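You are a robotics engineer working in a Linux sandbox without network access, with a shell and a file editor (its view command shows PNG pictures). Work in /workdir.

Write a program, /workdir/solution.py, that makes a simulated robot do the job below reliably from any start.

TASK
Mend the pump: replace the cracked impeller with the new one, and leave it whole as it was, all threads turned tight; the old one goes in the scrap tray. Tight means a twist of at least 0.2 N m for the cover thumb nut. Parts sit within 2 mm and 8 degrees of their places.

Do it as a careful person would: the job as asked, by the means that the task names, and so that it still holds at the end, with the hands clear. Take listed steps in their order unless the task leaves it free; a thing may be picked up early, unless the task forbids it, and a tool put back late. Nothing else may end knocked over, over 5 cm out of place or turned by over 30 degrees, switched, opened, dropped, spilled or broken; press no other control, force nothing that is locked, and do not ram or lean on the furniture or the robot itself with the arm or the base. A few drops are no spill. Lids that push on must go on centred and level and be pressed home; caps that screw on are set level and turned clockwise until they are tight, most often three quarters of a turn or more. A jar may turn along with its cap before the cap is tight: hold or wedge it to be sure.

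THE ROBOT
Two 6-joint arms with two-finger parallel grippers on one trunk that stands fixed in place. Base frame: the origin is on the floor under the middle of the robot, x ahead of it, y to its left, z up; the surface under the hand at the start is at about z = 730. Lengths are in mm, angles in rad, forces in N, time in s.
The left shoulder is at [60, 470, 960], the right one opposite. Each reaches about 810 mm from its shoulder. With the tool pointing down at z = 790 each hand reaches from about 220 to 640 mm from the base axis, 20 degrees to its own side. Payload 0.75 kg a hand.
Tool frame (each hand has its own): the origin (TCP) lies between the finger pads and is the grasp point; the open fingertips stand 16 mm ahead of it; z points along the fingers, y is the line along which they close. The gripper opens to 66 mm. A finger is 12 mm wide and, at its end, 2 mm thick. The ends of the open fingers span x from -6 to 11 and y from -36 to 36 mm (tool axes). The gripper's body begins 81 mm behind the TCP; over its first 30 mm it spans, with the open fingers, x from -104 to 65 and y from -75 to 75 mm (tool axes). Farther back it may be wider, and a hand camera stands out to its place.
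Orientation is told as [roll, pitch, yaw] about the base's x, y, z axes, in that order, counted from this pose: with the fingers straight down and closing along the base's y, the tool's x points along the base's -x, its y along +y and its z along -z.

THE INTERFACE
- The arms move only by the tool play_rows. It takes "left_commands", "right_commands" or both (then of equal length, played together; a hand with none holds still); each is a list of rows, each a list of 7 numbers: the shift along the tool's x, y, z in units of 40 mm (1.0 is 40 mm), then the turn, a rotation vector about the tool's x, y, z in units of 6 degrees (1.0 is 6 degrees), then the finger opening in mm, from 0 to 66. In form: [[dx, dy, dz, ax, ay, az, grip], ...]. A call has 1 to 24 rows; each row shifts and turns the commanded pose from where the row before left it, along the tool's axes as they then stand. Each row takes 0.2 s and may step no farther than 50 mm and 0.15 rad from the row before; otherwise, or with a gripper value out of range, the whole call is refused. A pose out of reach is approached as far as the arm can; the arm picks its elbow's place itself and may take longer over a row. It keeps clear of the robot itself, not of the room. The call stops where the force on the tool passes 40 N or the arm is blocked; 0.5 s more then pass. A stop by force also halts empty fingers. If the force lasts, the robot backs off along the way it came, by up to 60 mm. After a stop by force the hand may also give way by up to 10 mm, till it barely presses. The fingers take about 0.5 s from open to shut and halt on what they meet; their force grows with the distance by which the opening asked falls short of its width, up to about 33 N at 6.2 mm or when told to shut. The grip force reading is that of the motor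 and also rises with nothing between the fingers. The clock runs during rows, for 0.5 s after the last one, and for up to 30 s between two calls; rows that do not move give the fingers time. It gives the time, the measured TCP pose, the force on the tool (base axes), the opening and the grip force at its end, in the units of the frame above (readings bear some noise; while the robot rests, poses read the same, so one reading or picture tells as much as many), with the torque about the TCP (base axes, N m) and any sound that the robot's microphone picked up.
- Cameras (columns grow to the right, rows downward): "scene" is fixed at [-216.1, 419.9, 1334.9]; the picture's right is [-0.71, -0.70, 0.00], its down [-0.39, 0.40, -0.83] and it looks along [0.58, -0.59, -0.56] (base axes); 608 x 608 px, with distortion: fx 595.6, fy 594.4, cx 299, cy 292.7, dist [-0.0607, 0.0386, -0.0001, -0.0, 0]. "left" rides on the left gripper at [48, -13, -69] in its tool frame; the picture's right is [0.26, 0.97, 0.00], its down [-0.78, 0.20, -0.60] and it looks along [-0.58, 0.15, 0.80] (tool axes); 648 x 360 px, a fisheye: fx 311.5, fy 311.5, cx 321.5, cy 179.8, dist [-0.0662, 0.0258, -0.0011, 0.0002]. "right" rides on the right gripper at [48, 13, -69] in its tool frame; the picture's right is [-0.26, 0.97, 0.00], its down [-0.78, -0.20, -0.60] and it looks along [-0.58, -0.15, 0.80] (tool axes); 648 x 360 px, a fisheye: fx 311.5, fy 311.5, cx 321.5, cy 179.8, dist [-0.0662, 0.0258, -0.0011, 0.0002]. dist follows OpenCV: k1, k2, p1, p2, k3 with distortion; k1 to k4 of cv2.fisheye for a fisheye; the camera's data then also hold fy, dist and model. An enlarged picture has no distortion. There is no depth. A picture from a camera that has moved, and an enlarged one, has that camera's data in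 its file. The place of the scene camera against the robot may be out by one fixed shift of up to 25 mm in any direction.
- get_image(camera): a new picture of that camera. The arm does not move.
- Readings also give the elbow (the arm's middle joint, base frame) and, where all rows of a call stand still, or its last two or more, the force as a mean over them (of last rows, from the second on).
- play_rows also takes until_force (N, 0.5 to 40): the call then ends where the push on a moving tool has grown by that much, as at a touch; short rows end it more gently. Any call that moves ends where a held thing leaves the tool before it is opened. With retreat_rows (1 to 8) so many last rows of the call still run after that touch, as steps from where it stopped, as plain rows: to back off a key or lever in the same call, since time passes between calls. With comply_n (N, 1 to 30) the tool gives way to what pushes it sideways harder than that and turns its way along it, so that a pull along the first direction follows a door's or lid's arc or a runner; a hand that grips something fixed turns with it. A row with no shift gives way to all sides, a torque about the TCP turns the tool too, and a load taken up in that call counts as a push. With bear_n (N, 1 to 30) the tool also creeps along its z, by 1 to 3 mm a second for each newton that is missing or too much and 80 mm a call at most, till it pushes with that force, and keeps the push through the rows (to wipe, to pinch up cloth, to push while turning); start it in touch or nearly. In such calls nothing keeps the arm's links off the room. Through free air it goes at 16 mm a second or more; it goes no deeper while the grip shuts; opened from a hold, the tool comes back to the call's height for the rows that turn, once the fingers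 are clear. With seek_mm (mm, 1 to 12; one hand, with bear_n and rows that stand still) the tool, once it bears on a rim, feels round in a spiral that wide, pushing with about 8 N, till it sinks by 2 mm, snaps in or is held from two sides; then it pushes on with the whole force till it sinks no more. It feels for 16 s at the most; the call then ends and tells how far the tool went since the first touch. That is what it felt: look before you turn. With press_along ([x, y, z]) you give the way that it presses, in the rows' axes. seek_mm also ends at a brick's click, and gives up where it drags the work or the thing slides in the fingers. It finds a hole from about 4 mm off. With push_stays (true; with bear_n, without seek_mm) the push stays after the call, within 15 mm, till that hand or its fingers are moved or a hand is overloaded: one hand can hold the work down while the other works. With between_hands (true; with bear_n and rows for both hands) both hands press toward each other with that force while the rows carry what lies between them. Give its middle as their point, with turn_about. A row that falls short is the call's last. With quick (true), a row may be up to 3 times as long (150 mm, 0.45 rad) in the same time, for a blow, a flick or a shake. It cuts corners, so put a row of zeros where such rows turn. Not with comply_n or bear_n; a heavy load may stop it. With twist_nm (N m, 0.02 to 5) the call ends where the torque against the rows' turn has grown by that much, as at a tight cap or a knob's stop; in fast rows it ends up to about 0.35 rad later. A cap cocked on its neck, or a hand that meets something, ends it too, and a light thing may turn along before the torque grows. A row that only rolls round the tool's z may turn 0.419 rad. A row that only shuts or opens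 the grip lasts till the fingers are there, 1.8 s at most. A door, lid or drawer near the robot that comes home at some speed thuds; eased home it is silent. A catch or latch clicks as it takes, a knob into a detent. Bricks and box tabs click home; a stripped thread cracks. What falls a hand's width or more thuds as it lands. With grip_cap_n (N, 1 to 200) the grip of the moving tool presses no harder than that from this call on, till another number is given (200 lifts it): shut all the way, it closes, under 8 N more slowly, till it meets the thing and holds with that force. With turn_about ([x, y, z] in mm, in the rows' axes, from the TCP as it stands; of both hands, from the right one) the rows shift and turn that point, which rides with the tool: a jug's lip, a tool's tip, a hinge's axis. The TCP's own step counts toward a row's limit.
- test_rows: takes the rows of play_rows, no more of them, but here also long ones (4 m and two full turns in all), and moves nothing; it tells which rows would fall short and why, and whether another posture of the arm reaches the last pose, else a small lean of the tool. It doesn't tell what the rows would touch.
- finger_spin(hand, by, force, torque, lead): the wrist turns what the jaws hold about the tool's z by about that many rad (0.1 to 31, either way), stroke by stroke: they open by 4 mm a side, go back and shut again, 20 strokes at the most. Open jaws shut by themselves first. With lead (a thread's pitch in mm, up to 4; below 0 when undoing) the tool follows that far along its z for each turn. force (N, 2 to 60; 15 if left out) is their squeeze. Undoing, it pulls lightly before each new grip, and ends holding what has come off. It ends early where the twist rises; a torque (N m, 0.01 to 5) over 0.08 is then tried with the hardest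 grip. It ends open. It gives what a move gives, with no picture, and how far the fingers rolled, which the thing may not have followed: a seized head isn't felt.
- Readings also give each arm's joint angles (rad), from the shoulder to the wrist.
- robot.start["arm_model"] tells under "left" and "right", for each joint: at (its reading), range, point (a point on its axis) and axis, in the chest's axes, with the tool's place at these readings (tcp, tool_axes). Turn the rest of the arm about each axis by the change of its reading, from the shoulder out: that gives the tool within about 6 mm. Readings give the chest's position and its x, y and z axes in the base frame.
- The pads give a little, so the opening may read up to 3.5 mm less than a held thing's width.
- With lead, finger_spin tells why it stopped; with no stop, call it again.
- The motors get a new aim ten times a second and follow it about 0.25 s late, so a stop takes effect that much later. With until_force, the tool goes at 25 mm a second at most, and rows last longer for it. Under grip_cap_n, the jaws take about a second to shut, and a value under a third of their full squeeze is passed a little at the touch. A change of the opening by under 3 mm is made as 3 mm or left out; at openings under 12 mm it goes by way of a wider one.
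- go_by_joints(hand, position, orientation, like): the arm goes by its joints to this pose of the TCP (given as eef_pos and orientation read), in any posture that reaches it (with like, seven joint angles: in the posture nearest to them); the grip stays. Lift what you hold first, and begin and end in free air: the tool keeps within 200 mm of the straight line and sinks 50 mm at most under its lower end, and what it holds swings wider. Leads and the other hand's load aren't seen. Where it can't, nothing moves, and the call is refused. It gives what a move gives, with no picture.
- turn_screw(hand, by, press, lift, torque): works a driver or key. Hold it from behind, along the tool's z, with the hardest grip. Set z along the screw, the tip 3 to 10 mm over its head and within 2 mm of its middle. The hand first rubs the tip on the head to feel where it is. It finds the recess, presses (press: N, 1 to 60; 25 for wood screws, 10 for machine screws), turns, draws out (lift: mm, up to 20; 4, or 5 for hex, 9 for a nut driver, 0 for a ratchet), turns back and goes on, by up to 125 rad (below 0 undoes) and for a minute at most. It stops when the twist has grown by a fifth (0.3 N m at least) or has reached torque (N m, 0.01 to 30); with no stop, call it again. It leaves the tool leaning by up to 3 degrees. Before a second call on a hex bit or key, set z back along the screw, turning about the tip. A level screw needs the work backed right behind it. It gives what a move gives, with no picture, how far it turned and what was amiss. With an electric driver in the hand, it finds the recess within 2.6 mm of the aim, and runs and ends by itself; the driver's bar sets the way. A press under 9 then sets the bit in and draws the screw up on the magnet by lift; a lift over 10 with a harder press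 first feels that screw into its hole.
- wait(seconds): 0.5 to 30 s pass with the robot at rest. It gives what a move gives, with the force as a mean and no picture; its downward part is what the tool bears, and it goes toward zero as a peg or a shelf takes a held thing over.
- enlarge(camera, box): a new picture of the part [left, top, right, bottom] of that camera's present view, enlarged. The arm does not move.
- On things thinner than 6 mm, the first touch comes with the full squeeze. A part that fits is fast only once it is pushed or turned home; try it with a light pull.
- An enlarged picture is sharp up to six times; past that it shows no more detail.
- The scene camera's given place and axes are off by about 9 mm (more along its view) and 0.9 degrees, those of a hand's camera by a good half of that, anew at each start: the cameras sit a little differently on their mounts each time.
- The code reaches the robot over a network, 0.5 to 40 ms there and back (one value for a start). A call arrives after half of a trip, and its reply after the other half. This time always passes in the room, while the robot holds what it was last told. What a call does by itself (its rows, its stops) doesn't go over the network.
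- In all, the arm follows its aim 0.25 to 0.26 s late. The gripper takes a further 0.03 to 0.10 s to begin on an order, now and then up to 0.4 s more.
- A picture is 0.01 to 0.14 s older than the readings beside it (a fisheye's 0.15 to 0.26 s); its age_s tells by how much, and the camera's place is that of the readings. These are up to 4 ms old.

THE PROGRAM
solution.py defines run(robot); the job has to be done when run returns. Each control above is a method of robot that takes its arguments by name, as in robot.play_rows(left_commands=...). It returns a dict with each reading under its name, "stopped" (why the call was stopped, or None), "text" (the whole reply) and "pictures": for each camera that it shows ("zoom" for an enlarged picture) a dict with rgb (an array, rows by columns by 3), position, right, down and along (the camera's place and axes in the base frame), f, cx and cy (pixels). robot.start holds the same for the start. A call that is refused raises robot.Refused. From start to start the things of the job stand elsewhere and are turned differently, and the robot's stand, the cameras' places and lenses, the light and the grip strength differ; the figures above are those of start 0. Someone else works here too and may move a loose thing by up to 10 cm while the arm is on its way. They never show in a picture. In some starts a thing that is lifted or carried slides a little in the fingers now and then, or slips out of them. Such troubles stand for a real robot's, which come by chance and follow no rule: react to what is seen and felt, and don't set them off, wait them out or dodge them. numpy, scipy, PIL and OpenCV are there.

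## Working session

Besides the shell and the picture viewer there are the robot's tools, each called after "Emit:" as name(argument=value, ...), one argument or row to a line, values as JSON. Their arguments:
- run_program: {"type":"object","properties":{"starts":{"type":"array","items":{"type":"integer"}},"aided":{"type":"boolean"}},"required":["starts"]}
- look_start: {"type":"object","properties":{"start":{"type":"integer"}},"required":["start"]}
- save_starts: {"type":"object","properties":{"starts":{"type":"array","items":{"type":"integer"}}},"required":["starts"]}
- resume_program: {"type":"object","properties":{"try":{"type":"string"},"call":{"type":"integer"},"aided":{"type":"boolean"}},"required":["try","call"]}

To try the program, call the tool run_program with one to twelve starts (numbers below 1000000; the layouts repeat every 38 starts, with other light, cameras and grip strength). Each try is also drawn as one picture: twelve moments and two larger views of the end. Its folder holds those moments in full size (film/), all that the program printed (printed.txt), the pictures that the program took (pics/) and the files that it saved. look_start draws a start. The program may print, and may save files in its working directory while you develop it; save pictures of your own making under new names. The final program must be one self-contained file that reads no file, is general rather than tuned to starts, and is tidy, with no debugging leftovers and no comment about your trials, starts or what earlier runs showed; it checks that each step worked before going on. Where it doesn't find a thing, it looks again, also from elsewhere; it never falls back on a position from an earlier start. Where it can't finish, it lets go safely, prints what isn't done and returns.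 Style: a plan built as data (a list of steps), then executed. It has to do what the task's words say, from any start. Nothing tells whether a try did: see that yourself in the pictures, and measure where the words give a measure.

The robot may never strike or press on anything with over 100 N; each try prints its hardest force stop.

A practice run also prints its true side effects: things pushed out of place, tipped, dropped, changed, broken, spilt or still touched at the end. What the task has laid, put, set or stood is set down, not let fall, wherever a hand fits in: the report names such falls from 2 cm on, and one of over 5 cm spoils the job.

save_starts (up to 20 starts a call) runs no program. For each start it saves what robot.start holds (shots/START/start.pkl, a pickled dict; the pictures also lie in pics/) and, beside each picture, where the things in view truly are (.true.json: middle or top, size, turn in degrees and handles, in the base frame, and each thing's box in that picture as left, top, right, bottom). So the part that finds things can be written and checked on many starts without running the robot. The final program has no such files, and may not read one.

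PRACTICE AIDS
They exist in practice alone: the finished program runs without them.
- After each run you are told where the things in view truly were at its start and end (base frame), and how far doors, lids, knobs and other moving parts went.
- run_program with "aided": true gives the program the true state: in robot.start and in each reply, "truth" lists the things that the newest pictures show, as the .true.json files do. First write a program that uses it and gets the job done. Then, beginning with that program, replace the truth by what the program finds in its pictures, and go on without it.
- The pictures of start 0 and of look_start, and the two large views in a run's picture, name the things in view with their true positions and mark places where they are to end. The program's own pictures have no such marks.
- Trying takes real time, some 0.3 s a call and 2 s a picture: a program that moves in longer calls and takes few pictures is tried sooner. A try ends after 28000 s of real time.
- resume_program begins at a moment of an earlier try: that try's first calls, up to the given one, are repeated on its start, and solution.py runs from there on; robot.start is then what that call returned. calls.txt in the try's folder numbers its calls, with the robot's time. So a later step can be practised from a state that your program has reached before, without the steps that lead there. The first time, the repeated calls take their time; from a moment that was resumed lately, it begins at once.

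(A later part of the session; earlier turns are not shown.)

```bash
cd /workdir && cat src/f_scene.py
```

```text
# ---------------------------------------------------------------- what is where

TRAVEL_Z = 846.0
PLATFORM = upright((-320, 0, BENCH)), [Box(500, 900, 1, 105)]
LEAFLET = [Box(100, 400, 1, 250, (300, 0, 0))]     # kept free behind the pump, in its frame
WORK_PLACE = np.array([400.0, 20.0, BENCH])
WORK_AREA = np.array([(195, -380), (650, 420)])
BENCH_TOP = WORK_AREA + [[-15], [30]]
NEAR_PUMP = np.array([(-320, -320), (150, 280)])    # where a dropped part is looked for
PERCH = spread((5, 5, 8), (10, 10, 0))    # the play of a thing that doesn't lie flat


class Scene:
    """The things of the job, where they are thought to be, and the ways of finding that out."""

    def __init__(self, robot):
        self.robot = robot
        self.arms = [Arm(robot, "left"), Arm(robot, "right")]
        self.pump, self.cover, self.tray = pump_body(), pump_cover(), scrap_tray()
        self.old, self.new = impeller("cracked impeller", DARK, 200), impeller("new impeller", BLUE, 4)
        self.nuts = [thumb_nut("left thumb nut", 1), thumb_nut("right thumb nut", -1)]
        self.things = [self.pump, self.cover, self.tray, self.old, self.new, *self.nuts]
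        for thing in self.things:
            thing.pose = upright(WORK_PLACE)
        for part in [self.old, self.cover, *self.nuts]:
            part.seated, part.pose = True, self.seat_of(part)

    def seat_of(self, part, yaw=0.0):
        return self.pump.pose @ upright(part.seat.place, yaw)

    def holder(self, thing):
        return next((arm for arm in self.arms if arm.held is thing), None)

    def standing(self):
        """The things that are known to stand somewhere."""
        return [thing for thing in self.things if not (thing.lost or self.holder(thing))]

    def members(self, thing):
        """A thing and the parts that sit in it."""
        return [thing] + [part for part in self.things if part.seated and thing is self.pump]

    def solids(self, thing):
        solids = list(thing.solids)
        for part in self.members(thing)[1:]:
            if not (self.cover.seated and part in (self.old, self.new)):
                solids += placed(part.solids, inv(thing.pose) @ part.pose)
        return solids

    def put_at(self, thing, pose):
        change = pose @ inv(thing.pose)
        for member in self.members(thing):
            member.pose, member.lost = change @ member.pose, False

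    def seat(self, part, pose):
        """Note that a part sits in the pump. A nut stands 1 mm higher for each turn that it lacks."""
        local = inv(self.seat_of(part)) @ pose
        part.seated, part.lost = True, False
        part.pose = self.seat_of(part, yaw_of(local) if part.period < np.pi else np.pi * (local[0, 0] < 0))
        self.wind(part, np.clip(local[2, 3], 0, part.seat.rest) * 2 * np.pi)

    def wind(self, part, undone):
        part.undone = undone
        part.pose = upright(self.seat_of(part)[:3, 3] + UP * np.clip(undone / (2 * np.pi), 0, part.seat.rest),
                            yaw_of(part.pose))

    def in_seat(self, part, pose):
        x, y, z = (inv(self.seat_of(part)) @ pose)[:3, 3]
        return np.hypot(x, y) < 3.5 and -2.5 < z < part.seat.rest + 2.5 and tilt_of(pose) < 0.1

    def lose(self, thing, why):
        """Give up a thing's place, so that it is looked for anew."""
        thing.handled |= thing.seated
        thing.lost, thing.seated, thing.misses = True, False, (*thing.misses, thing.pose[:3, 3])
        raise Trouble(f"the {thing} {why}")

    def backdrop(self, arm, thing):
        """What else the arm's camera has before it."""
        rest = [other for other in self.standing() if other not in self.members(thing)]
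        load = [arm.load()] if arm.held not in (None, thing) else []
        return [arm.fingers(), *load, *[(other.solids, inv(arm.camera) @ other.pose) for other in rest]]

    # ---- moving about

    def aloft(self, arm, tool):
        """The pose, raised till the hand and its load pass over everything."""
        points = hand_points(arm.grip)
        if arm.held:
            points = np.vstack([points, carry(arm.hold, arm.held.points)])
        return arm.eased(raised(tool, max(TRAVEL_Z - carry(tool, points)[:, 2].min(), 0)))

    def rise(self, arm):
        goal = self.aloft(arm, arm.pose)
        if goal[2, 3] > arm.pose[2, 3] + 3:
            arm.step(goal, stride=20)

    def rest(self, arm):
        goal = pointing_down((280, np.sign(arm.shoulder[1]) * 380, 1050), 0)
        if np.linalg.norm(goal[:3, 3] - arm.pose[:3, 3]) > 60:
            self.rise(arm)
            arm.step(goal)

    def travel(self, arm, goal):
        """Go over everything to a pose, with the other arm out of the way."""
        self.rest(self.arms[arm is self.arms[0]])
        if np.linalg.norm(arm.miss(goal, (0, 0, 0)) * (1, 1, 0, 60, 60, 60)) > 10:
            self.rise(arm)
            above = self.aloft(arm, goal)
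            if above[2, 3] > goal[2, 3] + 3:
                arm.step(above)
        arm.step(goal, stride=20 if goal[2, 3] < arm.pose[2, 3] - 3 and arm.pose[2, 3] < 920 else 40)

    def view(self, arm, point, height, swing=0.0):
        """Bring the camera so high over a point, looking at it past the open fingers or beside the load."""
        yaw = arm.azimuth(point) + swing
        if arm.held:
            tools = [pointing_down(point, yaw) @ frame((0.3 * height - 48, side * 0.55 * height, 69 - height))
                     for side in (-1, 1)]
        else:
            arm.grip, tools = 66.0, [pointing_down(point, yaw) @ frame((0.3 * height - 48, 0, 69 - height))]
        self.travel(arm, self.aloft(arm, min(tools, key=arm.stretch)))

    # ---- seeing

    def look(self, arm):
        """Take a picture; check by it how the load is held and, if the pump shows, where the arm is."""
        picture = arm.look()
        if arm.held:
            self.check_hold(arm, picture)
        if not self.pump.lost:
            fit = arm.sight(picture, self.solids(self.pump), self.pump.pose, self.backdrop(arm, self.pump))
            picture.has_pump = fit.sure
            report(self, arm, picture, fit, 'pump', picture.has_pump)  #D
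            if picture.has_pump:
                arm.learn(fit)
        return picture

    def check_hold(self, arm, picture):
        """Find how the held thing sits between the fingers; it may have slid and tipped."""
        thing = arm.held
        if arm.empty:
            raise Trouble(f"the {thing} has slipped out of the fingers")
        (solids, guess), about = arm.load(), inv(arm.hold) @ frame(PAD_MIDDLE)
        others = self.backdrop(arm, thing)
        fit = Fit(picture, solids, guess, spread((2, 0.4, 2), (1, 3, 3)), others, about, (12, 8, 5, 3, 2))
        if fit.support < 0.72:
            starts = [slid(picture, solids, guess @ about @ nudge([0, 0, z, 0, tilt, 0]) @ inv(about), others, 10)
                      for z in (-8, -4, 0, 4, 8, 12) for tilt in (-0.3, -0.1, 0.1, 0.3)]
            for _, start in sorted(starts, key=lambda start: start[0])[-4:]:
                other = Fit(picture, solids, guess, spread((4, 0.6, 8), (4, 12, 8)), others, about, start=start)
                if other.support > fit.support + 0.06:
                    fit = other
        report_hold(self, arm, picture, fit)  #D
        if fit.good:
            arm.hold = arm.mount @ fit.pose

    def guesses(self, arm, picture, thing, area):
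        """Groups of poses that a thing may have. What has been handled may have fallen over, or onto the pump."""
        depth = depth_of(picture, self.backdrop(arm, thing))

        def turns(place, period):
            yaws = wrap(np.arange(0, period + 0.01, 0.26), period or 1)
            return [upright(place, yaw_of(thing.pose) + yaw) for yaw in yaws]

        grounds = [(BENCH, area, 4)]
        if thing.handled:
            near = np.clip(area, *(self.pump.pose[:2, 3] + NEAR_PUMP))
            top = BENCH + FLANGE_Z + 5 * self.cover.seated
            grounds = [(BENCH, near, 4), (top, around(self.pump.pose[:, 3], 66), 2)]
            for height in np.linspace(0, thing.seat.entry, 3):
                yield turns(self.seat_of(thing)[:3, 3] + UP * height, thing.period)
            for way in YAWS[::3]:
                askew = self.seat_of(thing, way) @ frame((15, 0, thing.seat.entry)) @ tipped(0.35)
                yield askew @ upright((0, 0, 0), -way) @ turns((0, 0, 0), thing.period)
        for attitude in thing.attitudes if thing.handled else thing.attitudes[:1]:
            period = 2 * np.pi if 0 < attitude.tilt < np.pi else thing.period
            for level, area, count in grounds:
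                marks = [mark for mark in attitude.marks if level == BENCH or mark[4] > 0]
                for place in islice(likely_places(picture, arm.camera, depth, marks, area, level), count):
                    if level == BENCH or gap(place[None] - UP * 10, self.pump.pose, self.pump.bulk) < 0:
                        yield turns(place, period) @ thing.lying(attitude)

    def match(self, arm, picture, thing, pose, play, start=None):
        """Fit a loose thing as lying flat, or as perched on something if that fits clearly better."""
        solids, others = self.solids(thing), self.backdrop(arm, thing)
        fit = arm.sight(picture, solids, pose, others, play, start)
        if not thing.handled or (fit.support > 0.75 and not on_pump(pose)):
            return fit
        start = inv(arm.camera) @ pose if start is None else start
        fits = [arm.sight(picture, solids, raised(pose, lift), others, np.hypot(play, PERCH),
                          frame(-lift * unit(start[:3, 3])) @ start) for lift in (0, 18)]
        least = fit.support + (0 if on_pump(pose) else 0.1)
        fits = [other for other in fits if other.good and other.support > least and not self.sunk(thing, other.place)]
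        return max(fits, key=lambda other: other.merit, default=fit)

    def sunk(self, thing, pose):
        """Whether a thing in this pose would be inside the bench, its seat or another thing."""
        ground = self.seat_of(thing)[2, 3] if on_pump(pose) else BENCH
        return carry(pose, thing.points)[:, 2].min() < ground - 2.5

    def sort_out(self, arm, picture, thing, fits):
        """Of the fits of a thing that shares its colour and shape with the flange under it, the true one, refined."""
        solids, others = self.solids(thing), self.backdrop(arm, thing)
        fit = max(fits, key=lambda fit: colour_gain(picture, solids, fit.pose, others))
        for _ in range(3):
            starts = [frame(depth * unit(fit.pose[:3, 3])) @ fit.pose for depth in (-8, 0, 8, 16)]
            fits = [arm.sight(picture, solids, fit.place, others, spread(8, 10), start) for start in starts]
            fits = [other for other in fits if other.good and not self.sunk(thing, other.place)]
            fit = max([fit, *fits], key=lambda fit: fit.support * colour_gain(picture, solids, fit.pose, others))
        return fit

    def sightings(self, arm, picture, thing, area=WORK_AREA, leads=()):
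        """The fits of a thing in an area, or near poses that it has seemed to have; the best first."""
        solids, others, fits = self.solids(thing), self.backdrop(arm, thing), []
        twins = [other.pose for other in self.standing() if {other, thing} == set(self.nuts)]
        for poses in (*leads, *self.guesses(arm, picture, thing, area)):
            starts = [slid(picture, solids, inv(arm.camera) @ pose, others, 12) for pose in poses]
            best = np.argmax([score for score, _ in starts])
            fit = self.match(arm, picture, thing, poses[best], spread((15, 15, 0.3), (0.2, 0.2, 15)), starts[best][1])
            report(self, arm, picture, fit, f'spot {thing} {poses[best][:3, 3].round()}', fit.sure)  #D
            apart = all(np.hypot(*(fit.place - twin)[:2, 3]) > 20 for twin in twins)
            if fit.good and apart and inside(fit.place[:3, 3], BENCH_TOP):
                fits += [fit] if colours_agree(picture, solids, fit.pose, others) else []
        atop = [fit for fit in fits if thing is self.cover and on_pump(fit.place)]
        if atop:
            fits = [fit for fit in fits if fit not in atop] + [self.sort_out(arm, picture, thing, atop)]
        return sorted(fits, key=lambda fit: -fit.merit * (1 if tilt_of(fit.place) < 0.6 else 0.8))

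    def accept(self, arm, thing, fit):
        self.put_at(thing, arm.learn(fit))
        if thing.handled and self.in_seat(thing, thing.pose):
            self.seat(thing, thing.pose)

    def spot(self, arm, picture, thing, area=WORK_AREA, least=0.0, leads=()):
        """Note where a thing is if the picture shows that for sure."""
        fits = [fit for fit in self.sightings(arm, picture, thing, area, leads) if fit.sure and fit.support > least]
        if fits:
            self.accept(arm, thing, fits[0])
        return bool(fits)

    def resight(self, arm, thing):
        """Take a new look at a thing that is expected under the hand."""
        picture = self.look(arm)
        if thing.seated:
            if not picture.has_pump:
                self.lose(thing, "doesn't show in the pump")
            return
        fit = self.match(arm, picture, thing, thing.pose, spread((3, 3, 0.3), (0.2, 0.2, 5)))
        report(self, arm, picture, fit, f'resight {thing}', fit.sure)  #D
        if fit.support < 0.7 or not fit.sure:
            nearby = around(thing.pose[:, 3], 150)
            others = [other for other in self.sightings(arm, picture, thing, nearby) if other.sure]
            if others and (others[0].support > fit.support + 0.1 or not fit.good):
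                fit = others[0]
        if not (fit.good or (thing.handled and fit.support > 0.35 and fit.seen > 100)):
            self.lose(thing, "is not where it was")
        self.accept(arm, thing, fit)

    def has_left(self, arm, picture, thing):
        """Whether what little shows of a thing says that it isn't in its place any more."""
        play = spread((2, 2, 0.3), (0.2, 0.2, 2))
        fit = arm.sight(picture, thing.solids, thing.pose, self.backdrop(arm, thing), play)
        report(self, arm, picture, fit, f'still {thing}', fit.support > 0.45)  #D
        return fit.seen > 20 and fit.support < 0.45

    def nearest(self, point, free=False):
        busy = [arm for arm in self.arms if arm.held and not free]
        return min(busy or self.arms, key=lambda arm: np.linalg.norm(point - arm.shoulder))

    def find(self, thing):
        """Look for a lost thing where it was last, round about that, and then over the whole bench."""
        if not thing.lost:
            return
        last = np.r_[thing.pose[:2, 3], BENCH]
        views = [(last, 250, swing) for swing in (0, 1.4, -1.4)] if np.any(last != WORK_PLACE) else []
        wide = [WORK_PLACE + (x, y, 0) for x in (-110, 70) for y in (140, -140)]
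        wide.sort(key=lambda point: np.linalg.norm(point - last))
        views += [(point, height, swing) for height, swing in ((350, 0.5), (240, -1.2)) for point in wide]
        for point, height, swing in views:
            arm, picture = self.inspect(point, height, swing)
            for fit in self.sightings(arm, picture, thing)[:3]:
                place = fit.place[:3, 3]
                if sum(np.linalg.norm(place - miss) < 20 for miss in thing.misses) < 2:
                    closer = self.inspect(carry(fit.place, UP * thing.attitudes[0].waist), 170, swing / 2)
                    if self.spot(*closer, thing, around(place, 50), 0.68 * thing.handled, [[fit.place]]):
                        return
                    thing.misses += (place,)
        thing.misses = ()
        raise Trouble(f"the {thing} can't be found")

    def inspect(self, point, height, swing=0.0, arm=None):
        """A picture of a point from so high over it, but short of the leaflet, with the arm that took it."""
        arm, point = arm or self.nearest(point), np.minimum(point, (self.pump.pose[0, 3] + 70, np.inf, np.inf))
        self.view(arm, point, height, swing * np.sign(arm.shoulder[1]))
        return arm, self.look(arm)

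    def calibrate(self, arm):
        """Learn an arm's errors from views of the pump."""
        sightings = 0
        for height, swing in ((170, 0.0), (140, 1.0), (150, -1.0), (220, 0.5)):
            _, picture = self.inspect(carry(self.pump.pose, UP * FLANGE_Z), height, swing, arm)
            for thing in (self.new, self.tray):
                if thing.lost:
                    self.spot(arm, picture, thing, least=0.75)
            sightings += picture.has_pump
            if sightings == 2:
                return
        raise Trouble("the pump can't be made out")

    def survey(self):
        for arm in self.arms:
            picture = Picture(self.robot.start["pictures"][arm.name])
            if not arm.find_mount(picture):
                self.rest(arm)
                picture = arm.look()
                if not arm.find_mount(picture):
                    raise Trouble(f"the {arm.name} camera can't make out its fingers")
            if self.pump.lost:
                self.spot(arm, picture, self.pump)
        self.find(self.pump)
        self.pump.lost = True
        arm, picture = self.inspect(carry(self.pump.pose, UP * FLANGE_Z), 190)
        if not self.spot(arm, picture, self.pump, around(self.pump.pose[:, 3], 100)):
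            raise Trouble("the pump can't be made out")
        yaw = wrap(yaw_of(self.pump.pose), np.pi)
        self.put_at(self.pump, upright((*self.pump.pose[:2, 3], BENCH), yaw if abs(yaw) > 0.2 else 0.0))
        for arm in sorted(self.arms, key=lambda other: other is not arm):
            self.calibrate(arm)
        self.find(self.new)
        self.find(self.tray)
```

```bash
cd /workdir && cat src/g_job.py src/h_plan.py
```

```text
# ---------------------------------------------------------------- the work

FREE_BENCH = (-160, -280), (80, 220)   # corners of the room round the pump, in its frame
MID_BENCH = 380.0           # loose parts are best kept this far out, well away from the bench's near edge
SPARE_OPENING = 16.0
STEEPEST = 0.7              # the lean at which the hand's body still clears the bench
HANDLING = 100.0            # the cost of taking and putting a thing once more
STUCK = 500.0               # the cost of each rad of tilt that can't be taken out of it
LONGEST_SLIDE = 15.0        # of a thing that is still in the fingers
GRASP_WITHIN = spread((0.8, 0.8, 1.2), 1)
SEAT_WITHIN = spread((0.45, 0.45, 1.5), (0.7, 0.7, 0.5))
THREAD = 6 * 2 * np.pi      # the turn from tight to free; a turn is 1 mm
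SNUG, TIGHT = 0.22, 0.32    # N m at the wrist
TOUCH = 7.5                 # N, more than the joints' friction shows


class Job(Scene):
    """Choosing how to handle the things, and handling them."""

    # ---- choosing

    def strain(self, arm, tools, thing, limit=np.inf):
        """How awkward it is to handle a thing in each of these tool poses; infinite where it can't be done."""
        high = tools.copy()
        high[:, 2, 3] = np.maximum(tools[:, 2, 3], TRAVEL_Z + thing.attitudes[0].waist + 11)
        stretch = np.maximum(arm.stretch(tools), arm.stretch(high))
        costs = (np.maximum(stretch - 545, 0) / 15) ** 2 + 0.2 * arm.wrist(tools)[1] ** 2 + 84 * (1 + tools[:, 2, 2])
        able = (costs < limit) & (tilt_of(tools) > np.pi - STEEPEST) & (np.abs(tools[:, 2, 1]) < 0.25)
        able[able] = arm.reaches(tools[able]) & arm.reaches(high[able])
        costs[~able] = np.inf
        if able.any():
            room = self.room(hand_points(thing.width + SPARE_OPENING), tools[able], thing)
            costs[able] += np.where(room < 0, np.inf, np.maximum(25 - room, 0) ** 2 / 40 + np.maximum(4 - room, 0) * 99)
        return costs

    def room(self, points, poses, thing):
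        """How far the points, carried to each of the poses, are from everything but the thing."""
        points = carry_each(poses, points)
        bodies = [(other.pose, other.bulk) for other in self.standing() if other is not thing]
        return np.min([gap(points, pose, bulk) for pose, bulk in [PLATFORM, (self.pump.pose, LEAFLET), *bodies]], 0)

    def choose(self, thing, targets, costs):
        """The best arm, hold and target for a thing, or None."""
        holder, least, best = self.holder(thing), np.inf, None
        grasps = [(0.0, holder, holder.hold)] if holder else []
        for arm in [] if holder else self.arms:
            holds = thing.holds(thing.attitude)
            strains = self.strain(arm, thing.pose @ np.linalg.inv(holds), thing)
            grasps += [(cost, arm, hold) for cost, hold in zip(strains, holds)]
        for cost, arm, hold in sorted(grasps, key=lambda grasp: grasp[0]):
            if cost + np.min(costs, initial=np.inf) >= least:
                break
            with np.errstate(invalid="ignore"):
                totals = cost + costs + self.strain(arm, targets @ inv(hold), thing, least - cost - costs)
            if totals.min() < least:
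                least, best = totals.min(), (arm, hold, targets[totals.argmin()])
        say('choose', thing, least, best and (best[0].name, pose_text(best[2]), 'leans', np.pi - tilt_of(np.array([thing.pose, best[2]]) @ inv(best[1]))))  #D
        return best

    def bare_places(self, thing, shared):
        """Poses on the free bench near the pump, with their costs. shared: both hands are to reach them."""
        step, margin = (30, 15) if thing.fallen else (15, 10)
        places = [(x, y, 0) for x in range(-140, 90, step) for y in range(-240, 220, step)]
        poses = np.array([upright(place, yaw) for place in places for yaw in YAWS[::2]])
        points = np.vstack([carry(thing.lying(attitude), thing.points) for attitude in thing.way_up])
        poses = poses[inside(carry_each(poses, points), FREE_BENCH).all(1)]
        costs, poses = np.linalg.norm(poses[:, :3, 3], axis=1) / 80, self.pump.pose @ poses
        room = self.room(points, poses, thing)
        costs += np.maximum(30 - room, 0) ** 2 / 60 + np.maximum(MID_BENCH - poses[:, 0, 3], 0) ** 2 / 1000
        for arm in self.arms:
            costs += arm.loose * np.linalg.norm(poses[:, :2, 3] - arm.pose[:2, 3], axis=1) / 10
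        for arm in self.arms if shared else ():
            costs += (np.maximum(np.linalg.norm(poses[:, :2, 3] - arm.shoulder[:2], axis=1) - 540, 0) / 10) ** 2
        poses, costs = poses[room > margin], costs[room > margin]
        return self.stages(thing, poses, costs) if thing.fallen else (poses, costs)

    def stages(self, thing, places, costs):
        """Poses on these places for a fallen thing, each with the cost of getting it upright from there."""
        poses, totals = np.empty((0, 4, 4)), np.empty(0)
        for attitude in thing.way_up:
            onward = np.full(len(places), STUCK * attitude.tilt)
            for arm, hold in product(self.arms, thing.holds(attitude)[-4:] if attitude.tilt else ()):
                putting = np.min(totals + self.strain(arm, poses @ inv(hold), thing), initial=np.inf)
                taking = self.strain(arm, places @ thing.lying(attitude) @ inv(hold), thing, onward - putting)
                onward = np.minimum(onward, HANDLING + taking + putting)
            for extra in np.arange(0, 0.4 if attitude.tilt else 0.6, 0.13):
                poses = np.vstack([poses, places @ thing.lying(attitude, extra)])
                totals = np.r_[totals, costs + onward + 200 * extra ** 2]
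        spins = [upright((0, 0, 0), yaw) for yaw in (YAWS[::2] if thing.attitude.tilt == np.pi else [0.0])]
        return np.vstack([poses @ spin for spin in spins]), np.tile(totals, len(spins))

    def turning(self, nut):
        """The arm that turns a nut, how far it falls short of doing so upright, and half a stroke."""
        arm = self.nearest(nut.pose[:3, 3], free=True)
        stretch = arm.stretch(raised(self.seat_of(nut) @ inv(nut.hold(0, 0, nut.attitudes[0], ON_AXIS)), 30))
        return (arm, 0.0, FULL_ROLL) if stretch < FULL_STRETCH else (arm, stretch - FULL_STRETCH + 8, 0.7)

    def nut_grasp(self, nut, roll):
        """The tool's pose on a nut that is on its stud: the higher the nut, the deeper it lies in the fingers."""
        arm, short, _ = self.turning(nut)
        seat = self.seat_of(nut)[:3, 3]
        lean = np.arcsin(short / (WRIST + ON_AXIS[2]) / np.cos(roll)) if short else 0.0
        hold = nut.hold(arm.azimuth(seat) + roll, lean, nut.attitudes[0], ON_AXIS)
        return frame((2 * seat + nut.pose[:3, 3]) / 3 + 3 * UP) @ inv(hold)

    # ---- taking and putting

    def approach(self, arm, thing, hold):
        """Bring the open fingers round a thing, looking on the way."""
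        for height in (60 - 40 * (np.pi - tilt_of(thing.pose @ inv(hold))), 22):
            expected = thing.pose
            arm.grip = thing.width + SPARE_OPENING
            self.travel(arm, arm.eased(raised(thing.pose @ inv(hold), height)))
            self.resight(arm, thing)
            if np.linalg.norm(six_of(inv(expected) @ thing.pose) / spread(15, 20)) > 1:
                raise Moved
        arm.step(thing.pose @ inv(hold), stride=8)
        arm.settle(thing.pose @ inv(hold), GRASP_WITHIN)

    def grip(self, arm, thing):
        thing.handled = True
        arm.squeeze(0, grip_cap_n=thing.grip_force)
        if thing.grip_force < 10:
            arm.note(self.robot.wait(seconds=1.5))
        say('grip', thing, brief(arm))  #D
        least, most = (-9, 9 if thing.fallen else 2.5) if thing.soft else (-4, 2.5)
        if not least < arm.opening - thing.width < most:
            self.lose(thing, "isn't between the fingers")
        thing.misses = ()

    def take(self, arm, thing):
        """Lift a gripped thing clear, and see how it is held."""
        hold = inv(arm.pose) @ thing.pose
        arm.held, arm.hold = thing, frame((0, -carry(hold, UP * thing.attitude.waist)[1], 0)) @ hold
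        clear, thing.seated = thing.seat.entry + 8 if on_pump(thing.pose) else 12, False
        arm.step(raised(arm.pose, clear), stride=4, free=False)
        self.rise(arm)
        self.look(arm)

    def pick(self, thing, targets, costs=0.0):
        """Get a thing into a hand that can bring it to one of the targets; tell the arm and that target."""
        for _ in range(8):
            choice = self.choose(thing, targets, costs)
            if choice is None:
                return None
            arm, hold, target = choice
            if arm.held:
                return arm, target
            with suppress(Moved):
                self.approach(arm, thing, hold)
                self.grip(arm, thing)
                self.take(arm, thing)
        raise Trouble(f"the {thing} can't be picked up")

    def fetch(self, thing, targets, firmly=False):
        """As pick, but a thing that its hand can't bring there, or holds too loosely, is set down and taken anew."""
        self.find(thing)
        for _ in range(4):
            choice = self.pick(thing, targets)
            if choice and not (firmly and choice[0].loose):
                return choice
            self.lay_aside(thing, shared=not choice)
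        raise Trouble(f"no hand can bring the {thing} there")

    def release(self, arm):
        """Open the fingers and draw them up."""
        thing = arm.held
        thing.pose = arm.pose @ arm.hold
        arm.held = None
        arm.squeeze(thing.width + SPARE_OPENING, grip_cap_n=200)
        arm.step(arm.eased(raised(arm.pose, 35)), stride=10)

    def set_down(self, arm, target, into=None):
        """Lower the held thing till it stands, let go and see that it stands there."""
        thing = arm.held
        self.travel(arm, raised(target, 25) @ inv(arm.hold))
        picture = self.look(arm)
        if into and self.has_left(arm, picture, into):
            raise Moved
        arm.step(raised(target, 5) @ inv(arm.hold), stride=8)
        arm.step(raised(target, -3) @ inv(arm.hold), stride=3, free=False)
        say('down', thing, self.height_over(arm, target), brief(arm))  #D
        if self.height_over(arm, target) > LONGEST_SLIDE:
            raise Trouble(f"something is in the way of the {thing}")
        self.release(arm)
        thing.pose = thing.settled(BENCH + (TRAY_FLOOR if into else 0))
        self.resight(arm, thing)

    def lay_aside(self, thing, shared=False):
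        """Stand a thing on the free bench. One that has fallen over is turned upright, stage by stage."""
        self.find(thing)
        for _ in range(8):
            fallen = thing.fallen
            choice = self.pick(thing, *self.bare_places(thing, shared))
            if choice:
                self.set_down(*choice)
                if not thing.fallen:
                    return
            elif thing.fallen == fallen and not self.holder(thing):
                self.lose(thing, "lies where no hand can take it")
        raise Trouble(f"the {thing} can't be laid aside")

    def scrap(self, thing):
        """Set a thing down in the tray."""
        tray, places = self.tray, np.array([upright((0, 0, TRAY_FLOOR), yaw) for yaw in YAWS])
        for _ in range(5):
            self.find(tray)
            self.find(thing)
            middle = carry(inv(tray.pose) @ thing.pose, UP * 15)
            if not self.holder(thing) and np.all(np.abs(middle) < (45, 35, 35)):
                return
            arm, _ = self.fetch(thing, tray.pose @ places)
            self.view(arm, tray.pose[:3, 3], 220)
            self.resight(arm, tray)
            with suppress(Moved):
                self.set_down(*self.fetch(thing, tray.pose @ places), into=tray)
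        raise Trouble(f"the {thing} isn't in the tray")

    # ---- fitting

    def height_over(self, arm, target):
        return (arm.pose @ arm.hold)[2, 3] - target[2, 3]

    def enter(self, arm, target):
        """Line the held part up just over its guide and sink it; tell whether the guide has taken it."""
        entry = arm.held.seat.entry
        arm.step(raised(target, entry + 5) @ inv(arm.hold), stride=5)
        arm.settle(raised(target, entry) @ inv(arm.hold), SEAT_WITHIN, arm.hold[:3, 3], short=4)
        for count in range(6):
            arm.sink(3 if count else self.height_over(arm, target) - entry + 4.5)
            say('  sink', six_of(inv(target) @ arm.pose @ arm.hold) / spread(1, 1), truth_of(arm.held), brief(arm))  #D
            if self.height_over(arm, target) < entry - 2:
                return True
            if count and arm.push > TOUCH:
                break
        return False

    def lower(self, arm, target):
        """Feel down the guide in short steps; tell whether the held part gets to the end of it."""
        stalls, rest = 0, arm.held.seat.rest
        while stalls < (2 if arm.push > TOUCH else 5) and self.height_over(arm, target) > rest + 0.5:
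            before = self.height_over(arm, target)
            arm.step(raised(target, max(before - 6, rest - 3) - 2 * stalls) @ inv(arm.hold), stride=3, free=False)
            stalls = stalls + 1 if before - self.height_over(arm, target) < 1.5 else 0
            say('  lower', six_of(inv(target) @ arm.pose @ arm.hold) / spread(1, 1), truth_of(arm.held), brief(arm))  #D
        return self.height_over(arm, target) < rest + 2.5

    def insert(self, arm, target):
        """Bring the held part onto its guide and down it, trying a little to each side if it catches."""
        part = arm.held
        seat = part.seat
        if part is self.cover:
            above = raised(target, seat.entry + 20) @ inv(arm.hold)
            self.travel(arm, arm.eased(min((above @ frame((0, y, 0)) for y in (-60, 60)), key=arm.stretch)))
            self.look(arm)
        self.travel(arm, raised(target, seat.entry + 14) @ inv(arm.hold))
        for x, y in ((0, 0), (0, 0), (0, 0), (1, 0), (-1, 0), (0, 1), (0, -1), (1, 1), (-1, -1), (1, -1), (-1, 1)):
            self.look(arm)
            aim = frame((x, y, 0)) @ target
            if self.enter(arm, aim) and self.lower(arm, aim):
                return
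            arm.step(raised(arm.pose, seat.entry + 12 - self.height_over(arm, target)), stride=4, free=False)
        raise Trouble(f"the {part} doesn't go on")

    def fit(self, part):
        """Put a part on its shaft or studs."""
        self.find(part)
        if part.seated:
            return
        targets = np.array([self.seat_of(part, yaw) for yaw in np.arange(0, 6.28, part.seat.period)])
        arm, target = self.fetch(part, targets, firmly=True)
        self.insert(arm, target)
        self.release(arm)
        self.seat(part, raised(target, part.seat.rest))
        self.check_seated(arm, part)

    def check_seated(self, arm, part):
        """See that a part is in its seat, from other sides too if need be, and tell how high it stands there."""
        for swing in (None, 1.0, -1.0):
            picture = self.inspect(carry(part.pose, UP * 20), 120, swing, arm)[1] if swing else self.look(arm)
            others = self.backdrop(arm, part)
            fit = arm.sight(picture, part.solids, part.pose, others, spread((1, 1, 2), (1, 1, 3)))
            report(self, arm, picture, fit, f'seated {part} {six_of(inv(part.pose) @ fit.place) / spread(1, 1)}', fit.good)  #D
            if fit.good and self.in_seat(part, fit.place) and colours_agree(picture, part.solids, fit.pose, others):
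                return fit.place[2, 3] - self.seat_of(part)[2, 3]
        self.lose(part, "doesn't show in its seat")

    # ---- the nuts

    def twirl(self, nut, angle):
        """Turn the hand that is at a nut about the stud."""
        arm, short, _ = self.turning(nut)
        if short:
            arm.swing(angle, ON_AXIS)
        else:
            arm.spin(angle)

    def regrip(self, arm, nut, start, roll):
        """Let go of a nut, turn the hand back from one roll to another and grip again."""
        arm.squeeze(nut.width + SPARE_OPENING)
        clearance = carry(arm.pose, fingertips(arm.grip))[:, 2].min() - self.seat_of(nut)[2, 3]
        say('clearance', clearance)  #D
        if clearance < 3:
            arm.sink(clearance - 6)
        self.twirl(nut, start - roll)
        arm.settle(self.nut_grasp(nut, start), spread((1.3, 1.3, 1.7), 1.5))
        self.grip(arm, nut)

    def reach_nut(self, arm, nut, roll):
        self.approach(arm, nut, inv(self.nut_grasp(nut, roll)) @ nut.pose)
        self.grip(arm, nut)

    def comes_off(self, arm, nut):
        """Pull at a nut, a little harder each time, and tell whether it follows."""
        gripped = arm.pose[2, 3]
        for _ in range(5):
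            arm.sink(-6)
            rise = arm.pose[2, 3] - gripped
            say('pull', rise, truth_of(nut), brief(arm))  #D
            if rise > 5:
                break
        nut.pose = raised(nut.pose, rise)
        return rise > 2

    def unscrew(self, nut):
        """Turn a nut back till a light pull lifts it off."""
        arm, _, half = self.turning(nut)
        self.reach_nut(arm, nut, -half)
        for _ in range(int(THREAD / half)):
            self.twirl(nut, 2 * half)
            if arm.twist > -SNUG:
                self.wind(nut, nut.undone + 2 * half)
            say('stroke', nut.undone / 6.283, arm.twist, truth_of(nut), brief(arm))  #D
            if nut.undone > THREAD + 2.5 and arm.opening > nut.width - 2.7 and self.comes_off(arm, nut):
                return self.take(arm, nut)
            self.regrip(arm, nut, -half, half)
        raise Trouble(f"the {nut} doesn't come off")

    def take_off(self, nut):
        self.find(nut)
        if nut.seated:
            self.unscrew(nut)
        self.lay_aside(nut)

    @staticmethod
    def feels_tight(twists):
        """Whether the twists of the last pulls show a tight nut; the fingers slip on its knurl soon after."""
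        snug = np.array(twists) > SNUG
        return (snug[-4:].sum() >= 2 and max(twists[-4:-1]) > TIGHT) or snug[-12:].sum() >= 7

    def screw_on(self, nut):
        """Turn a nut down, the last of the way in short pulls, till it feels tight and is seen to be down."""
        self.fit(nut)
        arm, _, half = self.turning(nut)
        self.reach_nut(arm, nut, half)
        roll, twists = half, [0.0]
        while not self.feels_tight(twists) and nut.undone > -THREAD / 3:
            if roll < 0.15 - half:
                self.regrip(arm, nut, half, roll)
                roll = half
            if nut.undone > THREAD - np.pi:
                arm.sink(4)     # a light push starts the thread
            angle = min(roll + half, max(nut.undone - 3.5, 0.15 if twists[-1] > SNUG else 0.35))
            self.twirl(nut, -angle)
            roll -= angle
            twists.append(arm.twist)
            self.wind(nut, nut.undone - angle)
            say('screw', nut.undone / 6.283, arm.twist, truth_of(nut), brief(arm))  #D
        arm.squeeze(nut.width + SPARE_OPENING)
        arm.step(arm.eased(raised(arm.pose, 35)), stride=10)
        self.wind(nut, 0.0)
        height = self.check_seated(arm, nut)
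        if height > 0.9 or not self.feels_tight(twists):
            self.wind(nut, height * 2 * np.pi)
            raise Trouble(f"the {nut} isn't tight yet")

    # ---- ending

    def clear_hands(self):
        for arm in self.arms:
            self.rest(arm)

    def give_up(self):
        """Set down whatever is still held, and move the hands clear."""
        self.recover()
        for arm in self.arms:
            if arm.held:
                self.lay_aside(arm.held)
        self.clear_hands()

    def recover(self):
        """After a trouble: see what is still held, let go of the rest, and lift the hands."""
        for arm in self.arms:
            arm.note(self.robot.wait(seconds=1.5))
            if arm.held and arm.empty:
                arm.held.lost, arm.held.pose, arm.held = True, arm.pose @ arm.hold, None
            if not arm.held and arm.grip < 10:
                arm.squeeze(arm.opening + 12, grip_cap_n=200)
            self.rise(arm)
# ---------------------------------------------------------------- the plan

TRIES = 10
REPEATS = 3                 # how often a step may meet the very same trouble


def make_plan(job):
    """The steps: what each is to bring about, the method that does it, and its arguments."""
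    plan = [("find the pump, the new impeller and the scrap tray", job.survey)]
    plan += [(f"unscrew the {nut} and lay it aside", job.take_off, nut) for nut in job.nuts]
    plan += [("lay the cover aside", job.lay_aside, job.cover),
             ("put the cracked impeller in the scrap tray", job.scrap, job.old),
             ("fit the new impeller", job.fit, job.new),
             ("fit the cover", job.fit, job.cover)]
    plan += [(f"screw the {nut} on tight", job.screw_on, nut) for nut in job.nuts]
    return plan + [("move the hands clear", job.clear_hands)]


def attempt(job, aim, method, *arguments):
    """Do a step, again and again if it meets trouble; tell whether it was done."""
    troubles = []
    while len(troubles) < TRIES and all(troubles.count(trouble) <= REPEATS for trouble in troubles):
        try:
            if troubles:
                job.recover()
            method(*arguments)
            return True
        except (Trouble, job.robot.Refused, np.linalg.LinAlgError) as trouble:
            troubles.append(str(trouble))
            print(f"Trying to {aim}: {trouble}.")
            say('TROUBLE', aim, trouble)  #D
    return False


def run(robot):
    robot = dev_robot(robot)  #D
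    job = Job(robot)
    plan = make_plan(job)
    plan = dev_plan(job, plan)  #D
    while plan and attempt(job, *plan[0]):
        dev_done(job, plan)  #D
        plan.pop(0)
    if plan:
        attempt(job, "let go safely", job.give_up)
        print("Not done: " + "; ".join(step[0] for step in plan) + ".")
    else:
        print("The pump is mended.")
```

```bash
cd /workdir && cat src/c_pics.py; cat rp.py t56.py t54.py
```

```text
# ---------------------------------------------------------------- pictures


def ramp(x, low, high):
    return np.clip((x - low) / (high - low), 0, 1)


class Picture:
    """A white-balanced picture, its lens, and how much each pixel shows of each colour."""

    def __init__(self, data):
        self.pose = frame(data["position"], Rotation.from_matrix(
            np.c_[data["right"], data["down"], data["along"]]).as_matrix())
        self.focal = np.array([data["f"], data.get("fy", data["f"])])
        self.centre = np.array([data["cx"], data["cy"]]) - 0.5
        self.size = np.array(data["rgb"].shape[1::-1])
        self.slants = np.linspace(0, 1.35, 1400)
        k = data.get("dist", np.zeros(4))
        if data.get("model") == "fisheye":
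            self.radii = self.slants * np.polyval([k[3], k[2], k[1], k[0], 1], self.slants ** 2)
        else:
            self.radii = np.tan(self.slants) * np.polyval([k[1], k[0], 1], np.tan(self.slants) ** 2)
        self.rgb = self.balance(data["rgb"].astype(np.float32))
        r, g, b = np.moveaxis(cv2.GaussianBlur(self.rgb, (0, 0), 0.7), 2, 0)
        top = np.maximum(np.maximum(r, g), b)
        red = ramp((r - g) / (top + 0.1), 0.42, 0.58) * ramp((g - b) / (top + 0.1), 0.25, 0.12)
        brass = ramp((np.minimum(r, g) - b) / (top + 0.1), 0.12, 0.3) * (1 - red)
        blue = ramp((b - r) / (top + 0.1), 0.12, 0.3)
        plain = np.clip(1 - red - brass - blue, 0, 1)
        dark = plain * ramp(top, 0.42, 0.22)
        shade = ramp(top / (cv2.dilate(top, np.ones((19, 19))) + 0.01), 0.9, 0.5)
        busy = ramp(cv2.blur(np.abs(top - cv2.blur(top, (7, 7))), (5, 5)), 0.01, 0.04)
        steel = plain - dark
        grey = steel * ramp(cv2.blur(np.float32(data["rgb"].max(2)), (3, 3)), 252, 240)
        self.colours = np.dstack([grey, brass, blue, red, dark, steel, steel, shade, busy, top])
        self.blurred = cv2.GaussianBlur(self.colours, (0, 0), 1.5)
        self.has_pump = False

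    @staticmethod
    def balance(rgb):
        """Scale the channels so that the commonest near-grey, the bench, becomes 1."""
        pixels = cv2.blur(rgb, (5, 5))[::4, ::4].reshape(-1, 3) + 1
        top = pixels.max(1)
        pixels = pixels[(top > 70) & (top < 250) & (pixels.min(1) > 0.68 * top)]
        if len(pixels) < 50:
            return rgb / 180
        tints = np.log(pixels[:, [0, 2]] / pixels[:, [1]])
        votes, red, blue = np.histogram2d(*tints.T, 40, [[-0.4, 0.4]] * 2)
        i, j = np.unravel_index(cv2.GaussianBlur(votes, (0, 0), 1.5).argmax(), votes.shape)
        near = np.linalg.norm(tints - [red[i] + 0.01, blue[j] + 0.01], axis=1) < 0.08
        return rgb / np.median(pixels[near], 0).astype(np.float32)

    def project(self, points):
        """Pixels of points given in the camera's frame."""
        aside = np.linalg.norm(points[..., :2], axis=-1, keepdims=True) + 1e-9
        radius = np.interp(np.arctan2(aside, points[..., 2:]), self.slants, self.radii)
        return points[..., :2] / aside * radius * self.focal + self.centre

    def rays(self, pixels):
        flat = (np.asarray(pixels, float) - self.centre) / self.focal
        radius = np.linalg.norm(flat, axis=-1, keepdims=True) + 1e-9
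        slant = np.interp(radius, self.radii, self.slants)
        return np.concatenate([flat / radius * np.sin(slant), np.cos(slant)], -1)

    def shows(self, pixels, margin=3):
        inside = np.all((pixels >= margin) & (pixels <= self.size - 1 - margin), -1)
        return inside & (np.linalg.norm((pixels - self.centre) / self.focal, axis=-1) < 1.02)

    @staticmethod
    def read(image, pixels):
        """Values of an image at a rows-by-columns grid of pixels."""
        pixels = pixels.astype(np.float32)
        return cv2.remap(image, pixels[..., 0], pixels[..., 1], cv2.INTER_LINEAR, None, cv2.BORDER_REPLICATE)


class Outline:
    """The edges of a body that a picture should show, with the colours on their two sides."""

    def __init__(self, picture, solids, pose, others=()):
        samples = np.vstack([solid.samples for solid in solids])
        points = carry(pose, samples[:, :3])
        sight = unit(points) @ pose[:3, :3]
        front1, front2 = (np.sum(samples[:, k:k + 3] * sight, 1) < 0 for k in (6, 9))
        crease = np.sum(samples[:, 6:9] * samples[:, 9:12], 1) < 0.8
        keep = ((front1 != front2) | (front1 & crease)) & (samples[:, 12] > 0)
        keep &= picture.shows(picture.project(points), -40)
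        samples, points = samples[keep], points[keep]
        pixels = picture.project(points)
        along = picture.project(points + 0.1 * samples[:, 3:6] @ pose[:3, :3].T) - pixels
        normals = unit(along) @ [[0, 1], [-1, 0]]
        bodies = [(solids, pose), *others]
        open_view = cast(bodies, unit(points))[0] > np.linalg.norm(points, axis=1) - 0.4
        inner, outer = (cast(bodies, picture.rays(pixels + side * normals))[1] for side in (-1.5, 1.5))
        keep = open_view & (inner != outer)
        self.points, self.pixels, self.normals = samples[keep, :3], pixels[keep], normals[keep]
        self.inner, self.outer = inner[keep], outer[keep]
        low, high = np.minimum(self.inner, self.outer), np.maximum(self.inner, self.outer)
        self.vague = (high == MIRROR) | ((high == STEEL) & (low == GREY))
        self.weights = np.minimum(np.linalg.norm(along[keep], axis=1) * 5, 1) * samples[keep, 12]

    def evidence(self, picture, pixels, reach):
        """How well each place across each edge looks like that edge."""
        offsets = np.arange(-reach - 4, reach + 4.1, 0.5)
        lines = pixels[:, None] + offsets[:, None] * self.normals[:, None]
        aside = self.normals[:, None] @ [[0, 1], [-1, 0]]
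        profile = sum(picture.read(picture.rgb, lines + k * aside) for k in (-1, 0, 1)) / 3
        light = np.clip(profile.max(2).mean(1, keepdims=True), 0.25, 1)
        slope = np.linalg.norm(gaussian_filter1d(profile, 1.6, 1, order=1), axis=2) / light
        colours, rows = picture.read(picture.colours, lines), np.arange(len(pixels))
        contrast = colours[rows, :, self.inner] - colours[rows, :, self.outer]
        contrast = gaussian_filter1d(contrast, 1.5, 1)
        match = np.clip((contrast[:, :-8] - contrast[:, 8:])[:, 4:-4] / 1.2, 0, 1)
        match[self.vague] = 0.5 + match[self.vague] / 2
        return offsets[8:-8], slope[:, 8:-8], match * picture.shows(lines[:, 8:-8])

    def find(self, picture, pixels, reach):
        """The offset across each edge at which the picture shows it, and how clearly."""
        offsets, slope, match = self.evidence(picture, pixels, reach)
        left, mid, right = slope[:, :-2], slope[:, 1:-1], slope[:, 2:]
        clear = np.sqrt(np.minimum(mid / 0.08, 1)) * match[:, 1:-1] * ((mid >= left) & (mid > right))
        best = (clear * mid ** 0.3 * np.exp(-0.7 * (offsets[1:-1] / reach) ** 2)).argmax(1)
        left, mid, right, clear = (a[np.arange(len(best)), best] for a in (left, mid, right, clear))
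        return offsets[1:-1][best] + 0.25 * np.clip((right - left) / (2 * mid - left - right + 1e-9), -1, 1), clear


def slid(picture, solids, pose, others=(), radius=60):
    """How well a body's colours can be laid on the picture's by swinging it about the camera, and that pose."""
    edges = Outline(picture, solids, pose, others)
    shown = picture.shows(edges.pixels)
    if not shown.any():
        return 0.0, pose
    steps = np.arange(-radius, radius + 1, 2.0)
    shifts = np.stack(np.meshgrid(steps, steps), -1).reshape(-1, 2)
    inner, outer = ((edges.pixels + side * 3 * edges.normals)[:, None] + shifts for side in (-1, 1))
    rows, step = np.arange(len(inner)), picture.read(picture.blurred, inner) - picture.read(picture.blurred, outer)
    score = np.maximum(step[rows, :, edges.inner] - step[rows, :, edges.outer], 0)
    score += edges.vague[:, None] * np.minimum(np.abs(step[..., LIGHT]) / 0.25, 1)
    score = edges.weights @ (score * picture.shows(inner) * picture.shows(outer)) / (edges.weights.sum() + 20)
    middle = edges.pixels[shown].mean(0)
    swing = np.cross(picture.rays(middle), picture.rays(middle + shifts[score.argmax()]))
    return score.max(), frame(axes=turn(swing)) @ pose


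def colour_votes(picture, solids, pose, others):
    """How much better a body's colours explain the picture than those of what would show without it.

    Gives that for each of a grid of samples where they differ, and the number of pixels that a sample stands for.
    """
    outline = picture.project(carry(pose, np.vstack([solid.samples[::5, :3] for solid in solids])))
    pixels = np.stack(np.meshgrid(*np.linspace(outline.min(0), outline.max(0), 24).T), -1).reshape(-1, 2)
    (near, own), (far, other) = (cast(bodies, picture.rays(pixels)) for bodies in ([(solids, pose)], others))
    telling = (near < far) & (own != other) & picture.shows(pixels)
    telling &= (own < STEEL) | np.isin(other, (BRASS, BLUE, RED))
    seen, rows = picture.read(picture.colours, pixels[None])[0], np.arange(len(pixels))
    return (seen[rows, own] - seen[rows, other])[telling], np.ptp(outline, axis=0).prod() / len(pixels)


def colours_agree(picture, solids, pose, others):
    return np.sum(colour_votes(picture, solids, pose, others)[0] - 0.2) > -3


def colour_gain(picture, solids, pose, others):
    votes, area = colour_votes(picture, solids, pose, others)
    return votes.sum() * area


def depth_of(picture, bodies):
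    """How far the bodies are at every fourth pixel, with their outlines a little widened."""
    pixels = np.stack(np.meshgrid(*[np.arange(0, size, 4) for size in picture.size]), -1)
    depth = cast(bodies, picture.rays(pixels.reshape(-1, 2)))[0].reshape(pixels.shape[:2])
    return cv2.erode(np.float32(np.minimum(depth, 1000)), np.ones((2, 2)))


def plan_view(picture, depth, points, colour):
    """How much of a colour the picture shows at a grid of points, and which of them nothing known hides."""
    pixels = picture.project(points)
    shown = picture.shows(pixels) & (picture.read(depth, pixels / 4) > np.linalg.norm(points, axis=-1) - 25)
    return picture.read(np.ascontiguousarray(picture.colours[..., colour]), pixels) * shown, np.float32(shown)


def likely_places(picture, camera, depth, marks, area, level):
    """Places in an area, the likeliest first, where rings of colour lie as a thing's marks say."""
    rim, size = max(mark[3] for mark in marks), marks[0][3]
    x, y = (np.arange(low - rim, high + rim, 2.0) for low, high in np.transpose(area))
    places = np.stack(np.meshgrid(x, y, [level], indexing="ij"), -1)[:, :, 0]
    fault = 0
    for colour, height, inner, outer, least, most in marks:
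        layer, shown = plan_view(picture, depth, carry(inv(camera), places + UP * height), colour)
        steps = np.arange(-(outer // 2), outer // 2 + 1) * 2
        radii = np.hypot(*np.meshgrid(steps, steps))
        ring = np.float32((radii >= inner) & (radii <= outer))
        layer, shown = (cv2.filter2D(image, -1, ring / ring.sum()) for image in (layer, shown))
        share = layer / (shown + 1e-3)
        fault = fault + np.maximum(least - share, 0) + np.maximum(share - most, 0) + np.maximum(0.5 - shown, 0)
    overhead = unit(camera[:3, 3] - places)[..., 2] > 0.6
    score = cv2.GaussianBlur(np.exp(-6 * fault), (0, 0), size / 8 + 0.3) * inside(places, area) * overhead
    while score.max() > 0.08:
        place = places[np.unravel_index(score.argmax(), score.shape)]
        score[np.linalg.norm(places - place, axis=2) < size + 15] = 0
        yield place


class Fit:
    """The pose of a body in a camera's frame that best lays its edges on the picture's."""

    def __init__(self, picture, solids, guess, doubt, others=(), about=np.eye(4), reaches=(8, 5, 3, 2), start=None):
        """doubt: how far the guess may be out, along the axes of the frame about (body's frame)."""
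        self.pose, self.support, self.seen = guess if start is None else start, 0.0, 0.0
        prior = self.information = np.linalg.inv(doubt if doubt.ndim == 2 else np.diag(doubt ** 2))
        six = six_of(inv(guess @ about) @ self.pose @ about)

        def moved(change):
            return guess @ about @ nudge(change) @ inv(about)

        for reach in reaches:
            edges = Outline(picture, solids, self.pose, others)
            self.edges = edges  #D
            if len(edges.points) < 5:
                break
            offsets, clear = edges.find(picture, edges.pixels, reach)
            targets = np.sum(edges.pixels * edges.normals, 1) + offsets

            def across(change):
                return np.sum(picture.project(carry(moved(change), edges.points)) * edges.normals, 1)

            now = across(six)
            slopes = np.stack([(across(six + step) - now) / step.sum() for step in np.diag(spread(0.01, 0.01))], 1)
            change = np.zeros(6)
            for scale in np.geomspace(reach, max(reach / 5, 0.6), 8):
                misses = targets - now - slopes @ change
                weights = edges.weights * clear / (1 + (misses / scale) ** 2) ** 2 / max(scale, 1.5) ** 2
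                self.information = prior + slopes.T @ (weights[:, None] * slopes)
                change = np.linalg.solve(self.information, slopes.T @ (weights * (targets - now)) - prior @ six)
            six = six + change
            self.pose = moved(six)
            self.misses, self.clear = misses, clear  #D
            found = (clear > 0.25) & (np.abs(misses) < 1.2) & picture.shows(edges.pixels)
            lit = picture.read(picture.blurred, edges.pixels[None])[0, :, LIGHT] > 0.25
            self.seen = edges.weights @ (np.where(found | lit, 1, 0.3) * picture.shows(edges.pixels))
            self.support = edges.weights @ found / max(self.seen, 1)
        self.doubt = np.linalg.inv(self.information)
        self.merit = self.support ** 2 * self.seen
        self.good = self.support > 0.45 and self.seen > 30
        self.sure = self.support > 0.58 and self.seen > 55


# rebuild a job's state from the pictures of a run without a log
from dv import *
import dv,os
class R0:
    Refused=KeyError
    def __init__(s,st): s.start=st
def rebuild(start,pumpxy):
    st=pickle.load(open(f'shots/{start}/start.pkl','rb')); job=Job(R0(st))
    for a in job.arms:
        a.nominal=a.mount.copy(); a.find_mount(Picture(st['pictures'][a.name]))
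    return job
def goto(job,run,name,opening=66):
    p=loadpic(f'runs/{run}/pics/{name}.png'); a=job.arms['right' in name]
    a.reading=a.command=p.pose@inv(a.nominal); e=a.errors; a.errors=np.zeros(18); a.joints=a.true_joints(a.reading); a.errors=e; a.opening=a.grip=opening
    gone = six_of(inv(a.seen_from) @ a.reading)
    kept = np.exp(-(np.linalg.norm(gone[:3]) + 100 * np.linalg.norm(gone[3:]) + 10) / 150)
    fade = np.r_[np.ones(12), np.full(6, kept)]
    a.seen_from, a.errors = a.reading, a.errors * fade
    a.doubt = a.doubt * np.outer(fade, fade) + np.diag(np.r_[np.zeros(12), spread(0.7, 0.25) ** 2] * (1 - fade ** 2))
    if not job.pump.lost:
        fit=a.sight(p,job.solids(job.pump),job.pump.pose,job.backdrop(a,job.pump)); p.has_pump=fit.sure; p.pumpfit=fit
        if fit.sure: a.learn(fit)
    return a,p
def names(run): return [os.path.basename(f)[:-4] for f in sorted(glob.glob(f'runs/{run}/pics/*.png'))]
def survey(job,run):
    N=[n for n in names(run) if not n.startswith('000')][:5]
    a,p=goto(job,run,N[0]); assert job.spot(a,p,job.pump); job.put_at(job.pump,upright((*job.pump.pose[:2,3],BENCH)))
    for n in N[1:]:
        a,p=goto(job,run,n)
        for t in(job.new,job.tray):
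            if t.lost: job.spot(a,p,t,least=.75)
def ptxt(P): return f"({P[0,3]:.1f},{P[1,3]:.1f},{P[2,3]:.1f} y{np.degrees(yaw_of(P)):.0f} t{np.degrees(tilt_of(P)):.1f})"
from rp import *
run='048_start122'; job=rebuild(122,None); survey(job,run)
for t in(job.cover,*job.nuts,job.old): t.seated=False; t.lost=True; t.handled=True
T=lambda f:f"{ptxt(f.place)} {f.support:.2f}/{f.seen:.0f} |"
for n in names(run):
    if int(n[:3]) not in (348,351,367,370,373,377,380): continue
    a,p=goto(job,run,n,34 if n<'360' else 66); O=job.backdrop(a,job.old); S=job.old.solids; seat=job.seat_of(job.old)
    flat=a.sight(p,S,seat,O,spread((1,1,2),(1,1,3))); v=colour_votes(p,S,flat.pose,O)[0]
    print(n,'flat',T(flat),round(v.mean(),2),'from+7',T(job.match(a,p,job.old,raised(seat,7),spread((3, 3, 0.3), (0.2, 0.2, 5)))),'best',*[T(f) for f in job.sightings(a,p,job.old)[:1]],flush=True)
from rp import *
run='048_start124'; job=rebuild(124,None); survey(job,run)
for t in(job.cover,*job.nuts): t.seated=False; t.lost=True; t.handled=True
job.cover.pose=raised(job.cover.pose,40)
W=[(217,220,226,230,233,248,272,278),(281,287,295,326,343,346,350,353,359)][int(sys.argv[1])]
for n in names(run):
    if not 217<=int(n[:3])<=362: continue
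    a,p=goto(job,run,n,46 if int(n[:3])>=359 else 66)
    if int(n[:3]) not in W: continue
    t0=time.time(); F=job.sightings(a,p,job.cover)
    print(n,*[f"{carry(f.place,UP*12.3).round()} y{np.degrees(yaw_of(f.place)):.0f} t{np.degrees(tilt_of(f.place)):.0f} {f.support:.2f}/{f.seen:.0f} |" for f in F[:1]],round(time.time()-t0,1),flush=True)
```

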